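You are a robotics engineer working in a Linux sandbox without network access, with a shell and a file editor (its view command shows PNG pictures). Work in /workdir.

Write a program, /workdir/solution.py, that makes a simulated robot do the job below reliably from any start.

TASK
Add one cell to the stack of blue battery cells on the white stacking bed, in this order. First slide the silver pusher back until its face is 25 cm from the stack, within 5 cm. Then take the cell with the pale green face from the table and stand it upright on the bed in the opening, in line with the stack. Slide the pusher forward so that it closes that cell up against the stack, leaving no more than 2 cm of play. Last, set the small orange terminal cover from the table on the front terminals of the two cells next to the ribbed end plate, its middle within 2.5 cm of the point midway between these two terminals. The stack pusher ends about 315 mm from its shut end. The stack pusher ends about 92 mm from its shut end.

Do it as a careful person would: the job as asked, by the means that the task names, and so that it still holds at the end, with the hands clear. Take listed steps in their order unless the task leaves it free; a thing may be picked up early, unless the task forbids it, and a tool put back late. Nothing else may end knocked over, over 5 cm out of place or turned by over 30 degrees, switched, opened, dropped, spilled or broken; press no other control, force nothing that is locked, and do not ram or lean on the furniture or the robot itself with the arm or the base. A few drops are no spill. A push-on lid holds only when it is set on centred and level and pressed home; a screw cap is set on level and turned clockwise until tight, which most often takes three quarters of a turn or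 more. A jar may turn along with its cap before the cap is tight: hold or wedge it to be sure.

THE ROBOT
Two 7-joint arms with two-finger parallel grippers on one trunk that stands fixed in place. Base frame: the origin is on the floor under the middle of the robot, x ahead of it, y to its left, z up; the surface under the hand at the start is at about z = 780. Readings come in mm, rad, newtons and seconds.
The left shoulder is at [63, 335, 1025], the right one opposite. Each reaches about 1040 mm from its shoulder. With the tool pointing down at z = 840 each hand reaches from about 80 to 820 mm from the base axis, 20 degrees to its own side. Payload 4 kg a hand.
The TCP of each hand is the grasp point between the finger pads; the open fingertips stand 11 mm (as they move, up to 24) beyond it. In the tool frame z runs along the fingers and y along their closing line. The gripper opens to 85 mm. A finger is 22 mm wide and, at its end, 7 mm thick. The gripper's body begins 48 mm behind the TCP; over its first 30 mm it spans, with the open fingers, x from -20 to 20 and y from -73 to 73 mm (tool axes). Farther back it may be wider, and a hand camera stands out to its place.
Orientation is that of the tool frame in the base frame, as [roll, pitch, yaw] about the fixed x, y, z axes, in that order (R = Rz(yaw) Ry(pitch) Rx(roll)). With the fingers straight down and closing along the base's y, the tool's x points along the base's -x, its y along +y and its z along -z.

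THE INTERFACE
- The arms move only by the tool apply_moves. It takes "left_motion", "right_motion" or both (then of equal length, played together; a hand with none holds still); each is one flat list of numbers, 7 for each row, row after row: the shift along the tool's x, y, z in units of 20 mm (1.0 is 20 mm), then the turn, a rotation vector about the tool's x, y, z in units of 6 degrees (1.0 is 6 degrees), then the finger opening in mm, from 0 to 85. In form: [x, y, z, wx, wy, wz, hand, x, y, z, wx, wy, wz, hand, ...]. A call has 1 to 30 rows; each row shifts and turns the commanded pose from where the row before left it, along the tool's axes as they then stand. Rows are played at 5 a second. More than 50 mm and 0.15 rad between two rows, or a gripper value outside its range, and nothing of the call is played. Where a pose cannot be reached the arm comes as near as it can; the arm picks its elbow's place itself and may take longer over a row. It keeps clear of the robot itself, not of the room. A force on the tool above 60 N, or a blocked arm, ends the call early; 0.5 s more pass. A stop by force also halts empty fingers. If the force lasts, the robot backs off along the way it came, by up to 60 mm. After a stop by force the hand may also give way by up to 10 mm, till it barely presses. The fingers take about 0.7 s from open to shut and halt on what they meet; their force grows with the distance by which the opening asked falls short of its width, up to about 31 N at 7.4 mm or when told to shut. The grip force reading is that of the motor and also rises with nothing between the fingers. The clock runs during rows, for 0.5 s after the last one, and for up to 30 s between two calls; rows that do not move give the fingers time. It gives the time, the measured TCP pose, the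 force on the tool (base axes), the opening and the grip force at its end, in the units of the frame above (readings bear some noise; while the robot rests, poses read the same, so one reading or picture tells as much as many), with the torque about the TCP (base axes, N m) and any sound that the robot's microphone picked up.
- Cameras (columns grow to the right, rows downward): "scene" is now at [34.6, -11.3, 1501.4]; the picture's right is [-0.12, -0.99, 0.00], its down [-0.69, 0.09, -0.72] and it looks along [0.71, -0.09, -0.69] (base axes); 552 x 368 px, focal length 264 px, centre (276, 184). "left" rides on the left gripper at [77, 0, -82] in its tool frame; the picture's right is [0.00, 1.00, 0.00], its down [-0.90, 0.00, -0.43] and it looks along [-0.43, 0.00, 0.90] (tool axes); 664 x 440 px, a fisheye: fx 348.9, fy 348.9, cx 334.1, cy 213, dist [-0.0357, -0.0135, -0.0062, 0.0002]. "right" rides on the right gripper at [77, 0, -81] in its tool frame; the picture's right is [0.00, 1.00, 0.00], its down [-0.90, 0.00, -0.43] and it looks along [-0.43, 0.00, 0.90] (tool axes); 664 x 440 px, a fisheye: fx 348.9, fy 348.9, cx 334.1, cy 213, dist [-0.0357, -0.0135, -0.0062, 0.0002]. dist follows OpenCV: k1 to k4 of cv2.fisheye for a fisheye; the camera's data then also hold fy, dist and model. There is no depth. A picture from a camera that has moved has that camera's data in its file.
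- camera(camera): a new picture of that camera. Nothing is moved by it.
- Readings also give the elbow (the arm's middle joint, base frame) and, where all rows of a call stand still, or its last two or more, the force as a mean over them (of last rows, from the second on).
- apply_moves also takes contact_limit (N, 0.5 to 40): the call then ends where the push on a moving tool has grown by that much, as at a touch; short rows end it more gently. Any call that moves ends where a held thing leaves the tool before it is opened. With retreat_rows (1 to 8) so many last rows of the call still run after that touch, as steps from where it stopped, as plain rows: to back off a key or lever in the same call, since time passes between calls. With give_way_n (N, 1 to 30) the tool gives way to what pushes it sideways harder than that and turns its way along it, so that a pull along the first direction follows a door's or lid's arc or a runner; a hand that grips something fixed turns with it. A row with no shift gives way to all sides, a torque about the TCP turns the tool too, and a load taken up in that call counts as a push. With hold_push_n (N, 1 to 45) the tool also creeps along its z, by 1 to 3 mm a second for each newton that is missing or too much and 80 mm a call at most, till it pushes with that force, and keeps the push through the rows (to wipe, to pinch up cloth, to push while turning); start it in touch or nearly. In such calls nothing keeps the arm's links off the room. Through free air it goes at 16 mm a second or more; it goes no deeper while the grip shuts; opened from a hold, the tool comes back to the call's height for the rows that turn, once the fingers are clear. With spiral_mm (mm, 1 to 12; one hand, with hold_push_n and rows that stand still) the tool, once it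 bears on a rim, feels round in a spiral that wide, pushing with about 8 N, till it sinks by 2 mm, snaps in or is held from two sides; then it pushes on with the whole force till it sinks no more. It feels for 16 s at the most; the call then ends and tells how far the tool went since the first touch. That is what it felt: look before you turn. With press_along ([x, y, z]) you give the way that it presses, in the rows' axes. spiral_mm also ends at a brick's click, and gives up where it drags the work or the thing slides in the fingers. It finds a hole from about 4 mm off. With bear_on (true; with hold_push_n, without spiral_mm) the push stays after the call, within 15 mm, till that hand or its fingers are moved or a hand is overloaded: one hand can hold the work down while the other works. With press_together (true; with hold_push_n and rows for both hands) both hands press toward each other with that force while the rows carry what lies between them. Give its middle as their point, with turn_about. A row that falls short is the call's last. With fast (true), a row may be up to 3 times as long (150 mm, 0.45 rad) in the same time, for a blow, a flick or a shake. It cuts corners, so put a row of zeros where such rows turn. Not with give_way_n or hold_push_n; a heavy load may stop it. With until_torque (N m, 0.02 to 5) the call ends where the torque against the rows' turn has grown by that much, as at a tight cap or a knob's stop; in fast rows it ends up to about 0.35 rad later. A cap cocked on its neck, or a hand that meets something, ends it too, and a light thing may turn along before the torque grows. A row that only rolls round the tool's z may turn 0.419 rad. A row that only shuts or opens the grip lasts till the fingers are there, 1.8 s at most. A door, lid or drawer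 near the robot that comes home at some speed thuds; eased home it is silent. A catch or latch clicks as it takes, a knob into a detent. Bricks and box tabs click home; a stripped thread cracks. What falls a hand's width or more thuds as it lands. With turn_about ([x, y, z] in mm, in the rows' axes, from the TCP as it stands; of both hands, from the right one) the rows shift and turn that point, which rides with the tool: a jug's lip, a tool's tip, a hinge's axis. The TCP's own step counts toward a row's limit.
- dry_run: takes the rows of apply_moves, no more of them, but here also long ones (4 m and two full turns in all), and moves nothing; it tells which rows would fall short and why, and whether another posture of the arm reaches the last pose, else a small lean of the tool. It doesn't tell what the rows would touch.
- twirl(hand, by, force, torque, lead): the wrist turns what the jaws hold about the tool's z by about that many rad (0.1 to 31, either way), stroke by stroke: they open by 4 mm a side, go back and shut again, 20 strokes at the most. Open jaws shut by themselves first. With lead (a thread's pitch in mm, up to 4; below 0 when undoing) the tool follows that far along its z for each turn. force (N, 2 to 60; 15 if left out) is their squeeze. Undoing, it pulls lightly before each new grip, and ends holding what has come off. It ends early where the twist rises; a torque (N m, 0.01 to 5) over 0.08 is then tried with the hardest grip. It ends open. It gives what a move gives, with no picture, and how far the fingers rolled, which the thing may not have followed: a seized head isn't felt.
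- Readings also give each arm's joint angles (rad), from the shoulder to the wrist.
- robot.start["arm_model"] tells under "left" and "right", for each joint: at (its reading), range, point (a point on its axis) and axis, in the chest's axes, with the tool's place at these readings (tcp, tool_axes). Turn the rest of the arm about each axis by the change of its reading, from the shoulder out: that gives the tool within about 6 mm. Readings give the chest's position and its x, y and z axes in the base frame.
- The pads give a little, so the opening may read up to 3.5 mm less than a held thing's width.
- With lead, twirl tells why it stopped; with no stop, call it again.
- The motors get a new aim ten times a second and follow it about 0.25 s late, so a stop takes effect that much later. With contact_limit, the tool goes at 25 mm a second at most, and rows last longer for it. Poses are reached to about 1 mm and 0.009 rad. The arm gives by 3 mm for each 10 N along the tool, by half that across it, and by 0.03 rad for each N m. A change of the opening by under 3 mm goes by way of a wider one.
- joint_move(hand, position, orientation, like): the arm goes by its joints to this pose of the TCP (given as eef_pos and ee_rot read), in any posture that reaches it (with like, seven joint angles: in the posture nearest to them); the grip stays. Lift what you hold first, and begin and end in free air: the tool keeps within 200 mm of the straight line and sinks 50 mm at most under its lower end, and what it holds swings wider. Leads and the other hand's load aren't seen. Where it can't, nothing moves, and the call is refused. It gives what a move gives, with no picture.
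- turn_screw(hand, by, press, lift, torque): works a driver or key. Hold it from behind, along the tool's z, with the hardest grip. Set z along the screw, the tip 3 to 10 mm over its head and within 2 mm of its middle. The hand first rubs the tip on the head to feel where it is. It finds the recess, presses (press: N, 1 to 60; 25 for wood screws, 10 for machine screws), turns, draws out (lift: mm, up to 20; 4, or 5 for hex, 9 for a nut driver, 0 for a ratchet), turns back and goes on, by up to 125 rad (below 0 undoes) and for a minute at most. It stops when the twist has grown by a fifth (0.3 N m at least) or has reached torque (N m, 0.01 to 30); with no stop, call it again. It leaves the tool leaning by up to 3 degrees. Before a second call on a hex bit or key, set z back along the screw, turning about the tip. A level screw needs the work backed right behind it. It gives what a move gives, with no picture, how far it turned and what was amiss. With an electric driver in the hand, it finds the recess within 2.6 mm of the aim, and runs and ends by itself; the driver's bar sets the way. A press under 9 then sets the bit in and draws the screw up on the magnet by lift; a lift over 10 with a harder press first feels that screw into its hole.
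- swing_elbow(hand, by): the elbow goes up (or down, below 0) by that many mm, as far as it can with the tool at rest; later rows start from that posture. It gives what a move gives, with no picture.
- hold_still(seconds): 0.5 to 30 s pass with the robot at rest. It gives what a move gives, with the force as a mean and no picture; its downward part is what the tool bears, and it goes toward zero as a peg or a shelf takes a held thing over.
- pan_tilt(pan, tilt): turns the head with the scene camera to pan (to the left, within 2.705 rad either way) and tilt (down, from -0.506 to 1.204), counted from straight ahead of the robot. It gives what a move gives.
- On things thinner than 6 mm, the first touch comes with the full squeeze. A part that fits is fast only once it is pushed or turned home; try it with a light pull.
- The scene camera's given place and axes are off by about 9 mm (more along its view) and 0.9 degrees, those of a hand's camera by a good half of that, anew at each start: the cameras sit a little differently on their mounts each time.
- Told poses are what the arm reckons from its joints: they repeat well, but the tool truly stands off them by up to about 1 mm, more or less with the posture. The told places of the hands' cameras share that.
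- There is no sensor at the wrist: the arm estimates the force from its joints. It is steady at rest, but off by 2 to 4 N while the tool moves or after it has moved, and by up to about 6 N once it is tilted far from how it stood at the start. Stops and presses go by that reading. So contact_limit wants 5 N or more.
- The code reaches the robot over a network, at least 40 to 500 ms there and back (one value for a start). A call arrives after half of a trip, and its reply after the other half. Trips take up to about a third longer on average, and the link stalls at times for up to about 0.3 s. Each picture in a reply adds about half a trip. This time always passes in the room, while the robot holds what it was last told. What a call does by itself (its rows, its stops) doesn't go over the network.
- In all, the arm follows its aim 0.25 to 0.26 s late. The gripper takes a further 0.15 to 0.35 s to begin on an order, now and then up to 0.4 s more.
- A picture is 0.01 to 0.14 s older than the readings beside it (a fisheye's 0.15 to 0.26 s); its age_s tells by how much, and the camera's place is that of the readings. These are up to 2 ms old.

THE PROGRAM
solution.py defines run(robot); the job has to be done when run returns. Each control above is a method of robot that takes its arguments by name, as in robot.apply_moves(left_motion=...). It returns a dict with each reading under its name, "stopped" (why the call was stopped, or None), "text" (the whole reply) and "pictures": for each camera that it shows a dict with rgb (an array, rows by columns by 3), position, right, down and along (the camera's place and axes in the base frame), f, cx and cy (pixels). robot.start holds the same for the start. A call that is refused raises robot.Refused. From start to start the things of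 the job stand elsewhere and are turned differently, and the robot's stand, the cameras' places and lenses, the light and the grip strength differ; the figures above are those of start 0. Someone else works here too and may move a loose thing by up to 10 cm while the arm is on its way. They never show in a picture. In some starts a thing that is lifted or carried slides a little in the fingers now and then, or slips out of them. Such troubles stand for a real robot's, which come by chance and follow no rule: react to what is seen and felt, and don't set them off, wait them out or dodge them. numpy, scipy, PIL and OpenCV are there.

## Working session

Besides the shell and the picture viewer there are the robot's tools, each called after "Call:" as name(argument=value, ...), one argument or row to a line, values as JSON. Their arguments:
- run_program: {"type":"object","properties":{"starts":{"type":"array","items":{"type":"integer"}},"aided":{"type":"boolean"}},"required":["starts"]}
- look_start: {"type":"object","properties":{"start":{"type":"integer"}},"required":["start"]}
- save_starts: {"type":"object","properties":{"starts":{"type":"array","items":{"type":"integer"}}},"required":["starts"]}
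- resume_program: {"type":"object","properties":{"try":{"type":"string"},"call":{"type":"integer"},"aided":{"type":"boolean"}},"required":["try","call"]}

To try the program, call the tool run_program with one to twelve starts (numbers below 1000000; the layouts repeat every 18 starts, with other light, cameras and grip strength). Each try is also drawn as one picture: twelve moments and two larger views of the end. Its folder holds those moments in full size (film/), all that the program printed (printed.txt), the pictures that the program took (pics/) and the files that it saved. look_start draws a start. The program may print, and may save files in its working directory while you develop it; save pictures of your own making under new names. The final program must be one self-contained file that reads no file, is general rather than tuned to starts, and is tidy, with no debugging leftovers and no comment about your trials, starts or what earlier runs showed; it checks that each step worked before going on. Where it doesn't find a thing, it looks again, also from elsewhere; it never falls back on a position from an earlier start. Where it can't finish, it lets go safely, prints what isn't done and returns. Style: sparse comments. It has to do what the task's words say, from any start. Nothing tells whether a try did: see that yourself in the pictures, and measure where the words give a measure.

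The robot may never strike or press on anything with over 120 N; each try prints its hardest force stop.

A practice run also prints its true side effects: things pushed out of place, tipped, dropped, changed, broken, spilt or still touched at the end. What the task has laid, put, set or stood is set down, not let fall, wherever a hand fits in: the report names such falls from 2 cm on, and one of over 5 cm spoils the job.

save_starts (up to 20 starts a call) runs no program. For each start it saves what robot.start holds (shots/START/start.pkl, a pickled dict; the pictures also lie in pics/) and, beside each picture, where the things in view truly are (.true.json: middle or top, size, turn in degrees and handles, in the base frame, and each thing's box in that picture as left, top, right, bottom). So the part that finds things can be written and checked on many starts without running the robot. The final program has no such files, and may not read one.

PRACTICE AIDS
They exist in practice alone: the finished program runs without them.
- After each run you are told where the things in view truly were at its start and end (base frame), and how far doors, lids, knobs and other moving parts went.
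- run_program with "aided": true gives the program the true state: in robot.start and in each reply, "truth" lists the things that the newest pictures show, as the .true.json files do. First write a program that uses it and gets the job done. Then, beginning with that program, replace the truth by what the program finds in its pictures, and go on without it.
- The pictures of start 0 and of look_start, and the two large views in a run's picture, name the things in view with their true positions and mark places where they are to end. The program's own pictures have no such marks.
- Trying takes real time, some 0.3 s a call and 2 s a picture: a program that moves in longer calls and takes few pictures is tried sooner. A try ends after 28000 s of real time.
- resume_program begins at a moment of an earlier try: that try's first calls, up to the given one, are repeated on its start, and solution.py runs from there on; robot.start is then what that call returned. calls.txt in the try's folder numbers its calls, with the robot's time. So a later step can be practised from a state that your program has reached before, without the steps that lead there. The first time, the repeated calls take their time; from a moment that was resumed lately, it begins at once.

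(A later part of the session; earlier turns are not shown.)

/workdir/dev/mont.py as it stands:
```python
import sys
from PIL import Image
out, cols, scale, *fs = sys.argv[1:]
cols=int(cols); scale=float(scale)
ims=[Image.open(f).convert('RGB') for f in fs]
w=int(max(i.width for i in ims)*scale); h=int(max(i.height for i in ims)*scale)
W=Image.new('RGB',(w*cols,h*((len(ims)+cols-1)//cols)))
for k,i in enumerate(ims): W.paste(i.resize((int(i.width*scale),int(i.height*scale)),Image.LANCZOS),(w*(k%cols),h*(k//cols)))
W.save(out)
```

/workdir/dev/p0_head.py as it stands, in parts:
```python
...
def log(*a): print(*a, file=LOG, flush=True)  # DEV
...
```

```bash
cd /workdir && cat > lg.sh <<'EOF'
#!/bin/sh
# lg.sh run from-pattern count
sed -n "/$2/,\$p" /workdir/runs/$1/log.txt | grep -v "dry every" | sed -E "s/\('stack pus', \[[^]]*\], ([-0-9.]+), None, None\)/P \1/; s/\('green-fac', /C /; s/\('terminal ', /T /; s/None, //g; s/\.0([],)])/\1/g; s/np.float64//g; s/array//g; s/ +/ /g" | cut -c1-175 | head -${3:-60}
EOF
chmod +x lg.sh; ./lg.sh 011_start16 "terminal \[" 130
```

```text
 terminal [513.7 274.3 875. ] [[-0.3 0.2 0. ]]
 . right 90.0 [513.5 141.9 902.4] off [ 0.1 -0.4 -0.1] F [ 0.4 -1.5 0. ] w 65.1 [ 0.2 0.8 -0.5 1.6 -0.9 0.5 1.9] 
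 . right 92.0 [513.3 142.4 867.2] off [-0.1 0.1 -0.3] F [ 0.4 -1.8 1.2] w 65.1 [ 0.2 0.9 -0.6 1.6 -0.9 0.4 2. ] 
 . right 93.7 [513.8 142.2 867.3] off [ 0.4 -0.1 -0.2] F [ 2.9 -1.2 0.3] w 26.5 [ 0.2 0.9 -0.6 1.6 -0.9 0.4 2. ] 
 . right 95.4 [512.9 141.8 890.6] off [-0.5 -0.5 -1.9] F [ 0.9 -1.9 -16.5] w 26.5 [ 0.2 0.9 -0.5 1.6 -0.9 0.5 1.9] 
 . right 102.7 [ 698.4 5.1 1029.3] off [ 0.3 -0. -0.8] F [ 1.4 -1.7 -17.7] w 26.5 [ 1.3 0.8 1.1 1.4 -0.5 0.5 -0.3] 
 . right 103.5 [ 720.2 5.4 1019.3] off [ 0.1 0.3 -1. ] F [ 0.1 -0.5 -15.8] w 26.5 [ 1.2 0.8 1.1 1.4 -0.5 0.5 -0.3] 
 . right 105.0 [ 721. 5. 1020.] off [ 0.9 -0.1 -0.3] F [ 1.1 -0.8 -17.1] w 26.5 [ 1.2 0.8 1.1 1.4 -0.5 0.5 -0.3] 
 truth [P -213.7, C [729, 5, 980], -179, 1), T [499, -134, 786], -75, 0)]
 . right 106.1 [ 720.7 3.7 1001.5] off [ 0.6 -1.4 -0.8] F [ 1.6 -1.1 -16. ] w 26.5 [ 1.2 0.9 1. 1.4 -0.5 0.4 -0.3] 
 . right 108.8 [720.7 4.8 990.9] off [0. 0. 0.] F [ 2.6 -1.2 -10. ] w 26.5 [ 1.2 0.9 1. 1.4 -0.5 0.4 -0.3] stopped in row 11 (right hand): the force on the tool changed by as 
 . right 111.5 [721. 4.4 988.6] off [ 0.3 -0.4 -2.3] F [ 1. -0.8 0.6] w 46.0 [ 1.2 0.9 1. 1.4 -0.5 0.4 -0.3] 
 . right 112.9 [ 720.5 5.1 1033.6] off [-0.2 0.3 -2.3] F [ 0.4 -0.4 -2.4] w 46.4 [ 1.2 0.8 1.1 1.4 -0.5 0.5 -0.3] 
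 . right 114.4 [ 720. 4.9 1087.6] off [-0.7 0.1 -2.4] F [ 1.5 -0.8 -1.8] w 85.0 [ 1.2 0.8 1.1 1.3 -0.5 0.6 -0.3] 
 go right [ 588.7 5.3 1165.3] 0 56
 . right 116.3 [ 588.6 5.8 1162.8] off [-0.1 0.5 -2.5] F [ 1.1 -1.7 -1. ] w 85.0 [ 1.7 0.7 1.5 1.6 -0.3 0.6 -0.4] 
 . right 117.0 [ 588.4 6.1 1162.6] off [-0.3 0.8 -2.7] F [ 0.7 -1. -1.4] w 85.0 [ 1.7 0.7 1.5 1.6 -0.3 0.6 -0.4] 
 truth [P -213.7, C [730, 5, 950], -179, 0), T [499, -134, 786], -75, 0)]
 band [729. 5.8 997.8] 0.21 0.3 0.01 246.0 253.62993
 found (([729. , 5.8, 997.8]), (0.4321486595350167))
 go right [ 597. 4.8 1067.8] 0 45
 . right 118.7 [ 596.9 5. 1064.9] off [-0.1 0.2 -2.9] F [ 0.8 -1.1 -1.1] w 85.0 [ 1.5 0.7 1.2 1.6 -0.4 0.6 -0.4] 
 . right 120.4 [ 596.8 4.9 1065. ] off [-0.2 0.1 -2.8] F [ 0.6 -1.1 -1.7] w 55.4 [ 1.5 0.7 1.2 1.6 -0.4 0.6 -0.4] 
 . right 121.2 [ 596.8 4.9 1065. ] off [-0.2 0.1 -2.8] F [ 0.8 -1. -1.3] w 55.4 [ 1.5 0.7 1.2 1.6 -0.4 0.6 -0.4] 
 truth [P -213.7, C [730, 5, 950], -179, 0), T [499, -134, 786], -75, 0)]
 terminal [605. 4.9 997.8] [[ 0.3 -0.2 0. ]]
 . right 122.3 [ 596.7 4.7 1010.6] off [-0.3 -0.1 -2.2] F [ 2.2 -1.8 -1.1] w 55.4 [ 1.5 0.7 1.2 1.7 -0.5 0.5 -0.3] 
 . right 124.2 [597. 5.5 975.8] off [ 0. 0.7 -2. ] F [ 0.8 -1.2 -0.9] w 55.4 [ 1.5 0.8 1.1 1.7 -0.5 0.4 -0.3] 
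 . right 125.8 [596.9 5.2 975.7] off [-0.1 0.4 -2.1] F [ 1.6 -2.3 -0.6] w 26.5 [ 1.5 0.8 1.1 1.7 -0.5 0.4 -0.3] 
 . right 129.8 [720.7 6.3 984.6] off [-0.4 1.2 10.8] F [-5.1 -1.3 12.1] w 26.5 [ 1.1 0.9 1. 1.4 -0.5 0.5 -0.3] 
 . right 130.5 [721.3 6.2 984.2] off [ 0.2 1.1 10.4] F [-4.9 -2. 10.7] w 26.5 [ 1.1 0.9 1. 1.4 -0.5 0.5 -0.3] 
 truth [P -213.7, C [852, 5, 943], 179, 8), T [499, -134, 786], -75, 0)]
 . right 132.8 [733.3 5.6 984.1] off [-0.7 0.6 -3.5] F [-2. 0. -1.7] w 26.5 [ 1. 0.9 0.9 1.1 -0.5 0.8 -0.3] 
 . right 133.6 [733.6 5.4 984.1] off [-0.4 0.4 -3.5] F [-2. -0.1 -3.3] w 26.5 [ 1. 0.9 0.9 1.1 -0.5 0.8 -0.3] 
 truth [P -213.7, C [861, 5, 942], 180, 8), T [499, -134, 786], -75, 0)]
 . right 137.2 [834.1 3.7 986.8] off [ 0.1 -1.1 -2.8] F [ 1.6 -0.4 -7.8] w 26.5 [ 0.7 1.1 0.9 0.6 -0.6 1. -0.3] 
 . right 138.1 [833.9 3.8 986.3] off [-0.1 -1. -3.3] F [ 3.9 -1.6 -8.2] w 26.5 [ 0.7 1.1 0.9 0.6 -0.6 1. -0.3] 
 truth [P -213.7, C [961, 3, 942], 180, 9), T [499, -134, 786], -75, 0)]
 . right 140.6 [822.6 5.5 955. ] off [-1.9 0.7 -1.7] F [-1.6 -2.9 -6.7] w 26.5 [ 0.9 1.1 0.9 1. -0.5 0.7 -0.3] 
 . right 141.3 [822.6 5.5 955. ] off [-1.9 0.7 -1.7] F [-2.5 -1. -5.8] w 26.5 [ 0.9 1.1 0.9 1. -0.5 0.7 -0.3] 
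 truth [P -213.7, C [954, 4, 926], 180, 2), T [499, -134, 786], -75, 0)]
 . right 142.8 [821. 5.7 948. ] off [-2.1 0.9 -1.8] F [-3.1 -0.5 -7.3] w 26.5 [ 0.9 1.1 0.9 1. -0.6 0.6 -0.3] 
 . right 143.6 [821.1 5.9 948.4] off [-2. 1.1 -1.4] F [-4.2 -0.5 -7.4] w 26.5 [ 0.9 1.1 0.9 1. -0.6 0.6 -0.3] 
 truth [P -213.7, C [953, 5, 923], 179, 1), T [499, -134, 786], -75, 0)]
 . right 144.5 [821. 5.4 947.9] off [-0.1 0.6 -1.9] F [ 0. -0.2 -6.8] w 26.5 [ 0.9 1.1 0.9 1. -0.6 0.6 -0.3] 
 . right 145.3 [820.1 4.7 947.4] off [ 0.9 -0.1 -2.4] F [ 2.6 -1.6 -6.1] w 26.5 [ 0.9 1.1 0.9 1. -0.6 0.6 -0.3] 
 . right 146.0 [819.3 4.5 947.3] off [ 1.1 -0.3 -2.5] F [ 1.4 -1.3 -6.9] w 26.5 [ 0.9 1. 0.9 1. -0.6 0.6 -0.3] 
 . right 146.8 [819.1 4.5 947.2] off [-0.2 0. -0.1] F [ 1.7 -1.3 -2.9] w 26.5 [ 0.9 1. 0.9 1. -0.6 0.6 -0.3] 
 . right 148.8 [818.4 4.5 947.1] off [-0.9 0. -0.2] F [ 1.6 -1.8 -1.6] w 46.0 [ 0.9 1. 0.9 1. -0.6 0.6 -0.3] 
 . right 150.2 [818.9 3.7 989.9] off [-0.4 -0.8 -2.4] F [ 1.9 -0.5 -0.6] w 46.0 [ 0.9 1. 0.9 0.9 -0.5 0.7 -0.3] 
 . right 151.4 [ 818.8 4.2 1086.7] off [-0.5 -0.3 -3.3] F [ 2.8 -1.2 -1.9] w 85.0 [ 0.8 0.9 0.9 0.7 -0.5 1. -0.3] 
 go right [ 788.7 4.9 1137.3] 0 56
 . right 152.9 [ 788.8 4.2 1134.6] off [ 0.1 -0.7 -2.7] F [ 0.9 -1.7 -1.9] w 85.0 [ 1. 0.8 1.1 1. -0.4 0.7 -0.3] 
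 . right 153.6 [ 788.7 4.2 1134.9] off [ 0. -0.7 -2.4] F [ 1. -1.9 -1.3] w 85.0 [ 1. 0.8 1.1 1. -0.4 0.7 -0.3] 
 truth [P -213.7, C [950, 4, 922], 180, 0), T [499, -134, 786], -75, 0)]
 band [949.8 4.4 969.8] 0.08 0.01 0.04 250.0 254.55782
 found None
 go right [ 772.4 -66.2 1105.3] 25 68
 . right 156.5 [ 772.4 -66.5 1103. ] off [-0. -0.3 -2.3] F [ 1.7 -1.7 -0.6] w 85.0 [ 0.1 0.6 -0.4 1.6 -0.2 -0.2 0.4] 
 . right 157.2 [ 772.3 -66.4 1102.5] off [-0.1 -0.2 -2.8] F [ 1.1 -1.5 -0.8] w 85.0 [ 0.1 0.6 -0.4 1.6 -0.2 -0.2 0.4] 
 truth [P -213.7, C [950, 4, 922], 180, 0), T [499, -134, 786], -75, 0)]
 band [950.3 4.8 969.8] 0.0 0.3 0.07 246.0 253.6136
 found (([950.3, 4.8, 969.8]), (-0.36703907715909156))
 on bed [ 0.2 80.2 0. ] -0.36703907715909156
 go right [ 718.8 -143.3 1111.1] 10 66
 . right 159.1 [ 718.1 -144. 1108.1] off [-0.7 -0.7 -3. ] F [ 1.6 -1.4 -0.7] w 85.0 [ 0.4 0.4 0.1 1.8 -0.6 -0.2 0.5] 
 go left [ 736.9 255. 1102.1] 0 46
 . left 162.4 [ 737. 253.7 1103.4] off [ 0.1 -1.3 1.3] F [ 1.1 -0.6 1.2] w 84.6 [ 0.2 0.4 0. 1.5 0.2 0.5 -0.3] 
 . left 163.1 [ 736.8 253.9 1103. ] off [-0.1 -1.1 0.9] F [ 0.2 -0.4 1.6] w 84.6 [ 0.2 0.4 0. 1.5 0.2 0.5 -0.3] 
 truth [P -213.7, C [950, 4, 922], 180, 0), T [499, -134, 786], -75, 0)]
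 face 330.01968106738616 279.8319695229662
 . left 165.0 [ 736.8 254. 1103. ] off [-0.1 -1. 0.9] F [ 0.4 -0.1 1.6] w 49.9 [ 0.2 0.4 0. 1.5 0.2 0.5 -0.3] 
 go left [ 720.7 276.4 1000.8] 0 30
 . left 167.1 [ 720.5 275. 1000.8] off [-0.2 -1.4 0. ] F [0.1 0.1 1.7] w 49.9 [ 0.1 0.5 -0. 1.4 0.1 0.7 -0.2] 
 . left 169.3 [720.9 274.8 961.2] off [ 0.2 -1.6 0.4] F [0.3 0.2 1.3] w 49.9 [ 0.1 0.6 -0. 1.5 0.1 0.6 -0.2] 
 . left 171.2 [721.1 272.6 961.3] off [ 0.4 -3.8 0.5] F [ 0.5 -1.9 2.3] w 4.7 [ 0.1 0.6 -0. 1.5 0.1 0.6 -0.2] 
 . left 177.8 [721.1 140.4 961.4] off [ 0.7 11.6 0.6] F [-2.7 12.1 0.9] w 5.1 [ 0.4 0.7 0.1 1.3 0.2 0.7 -0.5] 
 . left 181.0 [721.6 79.3 961.5] off [ 1.4 14.5 0.7] F [-4.3 16.2 3.1] w 5.1 [ 0.5 0.7 0.1 1.2 0.2 0.7 -0.6] 
 . left 182.3 [721.3 61.5 961.4] off [ 1.1 14.9 0.6] F [-6.5 16.1 4.9] w 5.1 [ 0.6 0.7 0.1 1.2 0.2 0.8 -0.6] 
 go right [ 718.8 -143.3 1111.1] 10 66
 . right 183.6 [ 717.6 -143.3 1108.8] off [-1.2 0. -2.3] F [ 2.3 -2.2 -1.7] w 85.0 [ 0.4 0.4 0.1 1.8 -0.6 -0.2 0.5] 
 . right 184.4 [ 717.6 -143.3 1108.8] off [-1.2 0. -2.3] F [ 2.3 -2.1 -1.5] w 85.0 [ 0.4 0.4 0.1 1.8 -0.6 -0.2 0.5] 
 truth [P -3.3, C [950, -23, 922], 180, 0), T [499, -134, 786], -75, 0)]
 found None
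 go right [ 700.5 -162.9 1080.5] 15 76
 . right 186.2 [ 699.5 -162.4 1077.6] off [-1. 0.5 -2.9] F [ 1.2 -2.1 -0.6] w 85.0 [ 0. 0.4 -0.3 2.1 -0.1 -0.7 0.2] 
 . right 186.9 [ 699.4 -162.5 1078. ] off [-1.1 0.4 -2.5] F [ 1.5 -2.2 -0.9] w 85.0 [ 0. 0.4 -0.3 2.1 -0.1 -0.7 0.2] 
 truth [P -3.2, C [950, -23, 922], 180, 0), T [499, -134, 786], -75, 0)]
 found None
 go right [ 746.1 -163.6 1132.4] 20 58
 . right 187.8 [ 699.1 -162.5 1087. ] off [-1.4 0.4 -3. ] F [ 2.3 -1.8 -1.4] w 85.0 [ 0. 0.4 -0.3 2.1 -0.1 -0.7 0.2] 
 . right 189.8 [ 745.2 -163.7 1129.8] off [-0.9 -0.1 -2.6] F [ 1. 0. -1.2] w 85.0 [-0. 0.4 -0.3 1.6 -0.1 0.2 0.2] 
 . right 190.5 [ 745.1 -163.6 1130. ] off [-1. 0. -2.4] F [ 1.4 -0.2 -1.4] w 85.0 [-0. 0.4 -0.3 1.6 -0.1 0.2 0.2] 
 truth [P -3, C [950, -23, 922], 180, 0), T [499, -134, 786], -75, 0)]
 gaps [(26.880789875984192), (26.318193688988686)]
 found 26.59949178248644
 . left 191.4 [721.6 61.1 961.2] off [ 1.4 14.5 0.4] F [-6.7 15.2 4.5] w 5.1 [ 0.6 0.7 0.1 1.2 0.2 0.8 -0.6] 
 . left 192.4 [721.9 52.6 961.3] off [ 1.7 15.1 0.5] F [-6.3 15.2 3.7] w 5.1 [ 0.6 0.7 0.2 1.2 0.2 0.8 -0.6] 
 . left 193.2 [721.9 52.6 961.2] off [ 1.7 15.7 0.4] F [-6.1 15.9 3.7] w 5.1 [ 0.6 0.7 0.2 1.2 0.2 0.8 -0.6] 
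 . left 193.9 [721.9 52.3 961.2] off [ 1.7 16. 0.4] F [-6.3 16.1 2.2] w 5.1 [ 0.6 0.7 0.2 1.2 0.2 0.8 -0.6] 
 go right [ 718.8 -143.3 1111.1] 10 66
 . right 195.7 [ 717.6 -142.4 1108.6] off [-1.2 0.9 -2.5] F [ 2.6 -1.7 -0.3] w 85.0 [ 0.6 0.4 0.4 1.8 -0.2 -0.2 0. ] 
 . right 196.5 [ 717.7 -142.6 1108.5] off [-1.1 0.7 -2.6] F [ 2.3 -1.5 -0.2] w 85.0 [ 0.6 0.4 0.4 1.8 -0.2 -0.2 0. ] 
 truth [P 6.5, C [950, -33, 922], 180, 0), T [499, -134, 786], -75, 0)]
 found None
 go right [ 700.5 -162.9 1080.5] 15 76
 . right 198.2 [ 699.8 -162.2 1077.7] off [-0.7 0.7 -2.8] F [ 2.1 -2.5 -1. ] w 85.0 [ 0.3 0.4 0.1 2.1 0. -0.7 -0.1] 
 . right 198.9 [ 699.9 -162.4 1077.8] off [-0.6 0.5 -2.7] F [ 1.7 -1.6 -1.2] w 85.0 [ 0.3 0.4 0.1 2.1 0. -0.7 -0.1] 
 truth [P 6.6, C [950, -33, 922], 180, 0), T [499, -134, 786], -75, 0)]
 found None
 go right [ 746.1 -163.6 1132.4] 20 58
 . right 200.0 [ 699.7 -162.4 1087.5] off [-0.8 0.5 -2.5] F [ 2.2 -1.8 -2. ] w 85.0 [ 0.3 0.4 0.1 2.1 0. -0.7 -0.1] 
 . right 202.0 [ 744.9 -163. 1129.7] off [-1.2 0.6 -2.7] F [ 0.1 -1.3 -1.2] w 85.0 [-0.2 0.4 -0.5 1.6 0.4 0.2 -0.2] 
 . right 202.8 [ 744.9 -162.9 1129.7] off [-1.2 0.7 -2.7] F [ 0.1 -1.4 -1.4] w 85.0 [-0.2 0.4 -0.5 1.6 0.4 0.2 -0.2] 
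 truth [P 6.8, C [950, -33, 922], 180, 0), T [499, -134, 786], -75, 0)]
 found None
```

View /workdir/runs/011_start0/film.png

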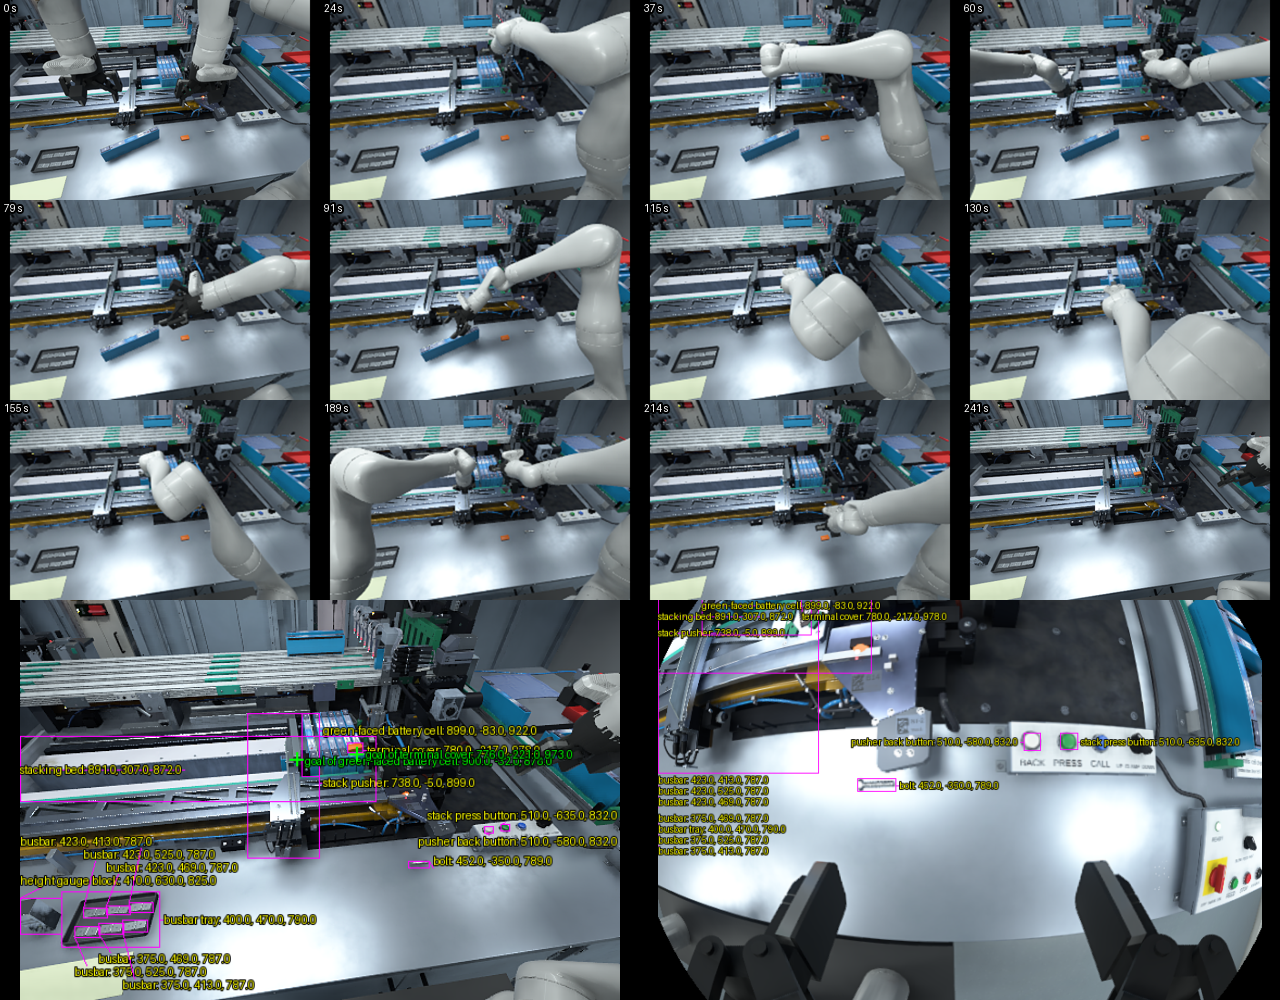

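```bash
cd /workdir && P=runs/011_start16/pics; python dev/mont.py pics/a.png 3 0.9 $(ls $P/*_right.png | tail -3) $(ls runs/011_start0/pics/*_right.png | tail -6); ./lg.sh 011_start0 "on bed" 90 | grep -v "^ \. left" | grep -v blob
```

```text
 on bed [-1.5 82.9 0. ] 0.12625774121582817
 go right [ 670. -191.8 1110.4] 10 66
 . right 160.6 [ 669.6 -192.1 1109.4] off [-0.4 -0.3 -1. ] F [-0.4 2.4 -0.4] w 85.2 [ 0.5 0.2 0.3 2. 0. -0.3 -0.1] 
 go left [ 685.5 199.7 1101.4] 0 46
 truth [P -214.9, C [899, -43, 922], 0, 0), T [431, -199, 786], 94, 0)]
 face 322.9657538470735 273.0563598216702
 go left [ 669.1 221.2 1000.1] 0 30
 go right [ 670. -191.8 1110.4] 10 66
 . right 184.4 [ 669.5 -192. 1109.3] off [-0.5 -0.2 -1.1] F [ 0.1 2.2 -0.3] w 85.2 [ 0.5 0.2 0.3 2. 0. -0.3 -0.1] 
 . right 185.2 [ 669.5 -192. 1109.3] off [-0.5 -0.2 -1.1] F [ 0.7 2. -0.3] w 85.2 [ 0.5 0.2 0.3 2. 0. -0.3 -0.1] 
 truth [P -4.7, C [899, -72, 922], 0, 0), T [431, -199, 786], 94, 0)]
 gaps [(28.487301871180527), (28.492627173662186)]
 found 28.489964522421356
 go right [ 670. -191.8 1110.4] 10 66
 . right 189.2 [ 669.5 -192. 1109.4] off [-0.5 -0.2 -1. ] F [ 0.5 1.5 -0.5] w 85.2 [ 0.5 0.2 0.3 2. 0. -0.3 -0.1] 
 . right 189.9 [ 669.5 -192. 1109.4] off [-0.5 -0.2 -1. ] F [ 0.5 1.1 -0.3] w 85.2 [ 0.5 0.2 0.3 2. 0. -0.3 -0.1] 
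 truth [P 6.5, C [899, -83, 922], 0, 0), T [431, -199, 786], 94, 0)]
 gaps [(17.515912011265733), (17.439895592629924)]
 found 17.47790380194783
 go right [ 670. -191.8 1110.4] 10 66
 . right 197.2 [ 669.8 -192.4 1109.1] off [-0.2 -0.6 -1.3] F [ 0.8 0.9 -0.6] w 85.2 [ 0.5 0.2 0.3 2. 0. -0.3 -0.1] 
 . right 198.0 [ 669.8 -192.4 1109.1] off [-0.2 -0.6 -1.3] F [ 0.7 1.2 -0.8] w 85.2 [ 0.5 0.2 0.3 2. 0. -0.3 -0.1] 
 truth [P 6.5, C [899, -83, 922], 0, 0), T [431, -199, 786], 94, 0)]
 gaps [(17.027103632688544), (17.412526562809973)]
 found 17.219815097749258
 go left [ 400. 480. 1170.] 0 25
 go right [ 279.4 -258.5 1089.4] 30 40
 . right 206.2 [ 279.3 -258. 1085.6] off [-0.1 0.5 -3.8] F [ 0.1 2.5 -0.5] w 85.2 [ 1.2 -0.9 0.2 2.4 0.6 1. -0.6] 
 . right 207.0 [ 279.2 -257.8 1085.7] off [-0.2 0.7 -3.7] F [ 0.2 2.5 -0.8] w 85.2 [ 1.2 -0.9 0.2 2.4 0.6 1. -0.6] 
 truth [P 6.5, C [899, -83, 922], 0, 0), T [431, -199, 786], 94, 0)]
 found (([ 430.1, -195.4, 786. ]), (94.08561125540221))
 go right [ 430.1 -195.4 896. ] 4 30
 . right 209.9 [ 430.8 -195.4 1089.6] off [ 0.7 0. -0.4] F [-0.4 1.8 -1.6] w 85.2 [ 0.7 -0.1 0.2 2. 0.3 0.9 -0.6] 
 . right 212.2 [ 430.5 -195.1 895.6] off [ 0.4 0.3 -0.4] F [-1.3 1.9 0.1] w 85.2 [ 1. 0.2 0.6 2.4 0.9 0.1 -1.3] 
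 . right 213.7 [ 430.5 -195.1 895.7] off [ 0.4 0.3 -0.3] F [-1.1 1.7 0.1] w 72.0 [ 1. 0.2 0.6 2.4 0.9 0.1 -1.3] 
 . right 214.5 [ 430.5 -195.1 895.7] off [ 0.4 0.3 -0.3] F [-0.8 1.6 0.2] w 72.0 [ 1. 0.2 0.6 2.4 0.9 0.1 -1.3] 
 truth [P 6.5, C [899, -83, 922], 0, 0), T [431, -199, 786], 94, 0)]
 cover (([ 430.1, -195.9, 786. ]), (94.0856112554022))
 . right 215.7 [ 424. -195.6 831.1] off [-0.1 0.8 0.1] F [ 0.6 1.7 -2.7] w 72.0 [ 1.2 0.6 0.9 2.5 0.8 -0.4 -1.2] 
 . right 217.7 [ 424.3 -195.8 806.1] off [0.2 0.6 0.1] F [ 0.7 2.5 -0.6] w 72.0 [ 1. 0.6 0.7 2.5 0.4 -0.4 -0.9] 
 . right 219.4 [ 424.4 -196.2 806.2] off [0.3 0.2 0.2] F [ 0.4 1.7 -0.4] w 47.2 [ 1. 0.6 0.7 2.5 0.4 -0.4 -0.9] 
 . right 220.8 [ 424.2 -196.5 830.8] off [ 0.1 -0.1 -0.2] F [-0.1 1.6 0. ] w 47.2 [ 1.1 0.5 0.7 2.5 0.4 -0.3 -0.9] 
 . right 226.1 [ 771. -218.6 1042.5] off [-0. -0.6 -1. ] F [-1.2 3.1 -0.3] w 47.2 [ 0.5 0.7 0.7 1.1 -0.5 1. 0.1] 
 . right 226.8 [ 770.8 -218.2 1042.8] off [-0.2 -0.2 -0.7] F [-0.9 3.3 -0.7] w 47.2 [ 0.5 0.7 0.7 1.1 -0.5 1. 0.1] 
 truth [P 6.5, C [899, -83, 922], 0, 0), T [777, -219, 1023], 91, 0)]
 . right 228.3 [ 770.4 -218.4 1003.5] off [-0.6 -0.4 -1. ] F [-1.3 1.8 0.4] w 47.2 [ 0.5 0.7 0.7 1.2 -0.5 0.9 0.1] 
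 . right 230.2 [ 771. -217.8 995.8] off [-0. 0.2 3.3] F [-0.8 2.2 4.6] w 47.2 [ 0.5 0.7 0.7 1.2 -0.5 0.8 0.1] 
 . right 232.2 [ 771. -217.6 995.9] off [-0. 0.4 3.4] F [ 0.6 2.6 -0.3] w 59.1 [ 0.5 0.7 0.7 1.2 -0.5 0.8 0.1] 
 . right 233.7 [ 770.3 -218.5 1036.8] off [-0.7 -0.5 -0.7] F [ 0.3 1.2 -2. ] w 59.1 [ 0.5 0.7 0.7 1.1 -0.5 0.9 0.1] 
 . right 235.2 [ 770.2 -218.2 1089. ] off [-0.8 -0.2 -1. ] F [-0.2 1.2 -0.4] w 85.2 [ 0.5 0.7 0.7 1. -0.5 1.1 0.1] 
 go right [ 681.1 -218.4 1102.9] 0 51
 . right 237.1 [ 680.7 -218.1 1102. ] off [-0.4 0.3 -0.9] F [ 0.9 1.2 -0.1] w 85.2 [ 0.9 0.3 0.9 1.8 -0.4 0.3 0.1] 
 . right 237.8 [ 680.9 -218.1 1102. ] off [-0.2 0.3 -0.9] F [ 0.7 1.5 -0.3] w 85.2 [ 0.9 0.3 0.9 1.8 -0.4 0.3 0.1] 
 truth [P 6.5, C [899, -83, 922], 0, 0), T [780, -217, 978], 92, 7)]
 found (([ 781.2, -212.8, 978.5]), (95.96082773398356))
 go right [ 400. -480. 1170.] 0 25
 . right 241.0 [ 399.3 -479.6 1169.2] off [-0.7 0.4 -0.8] F [-0.4 1.5 0. ] w 85.2 [ 0.9 -0.4 0.9 1.7 0.4 1.3 0. ] 
```

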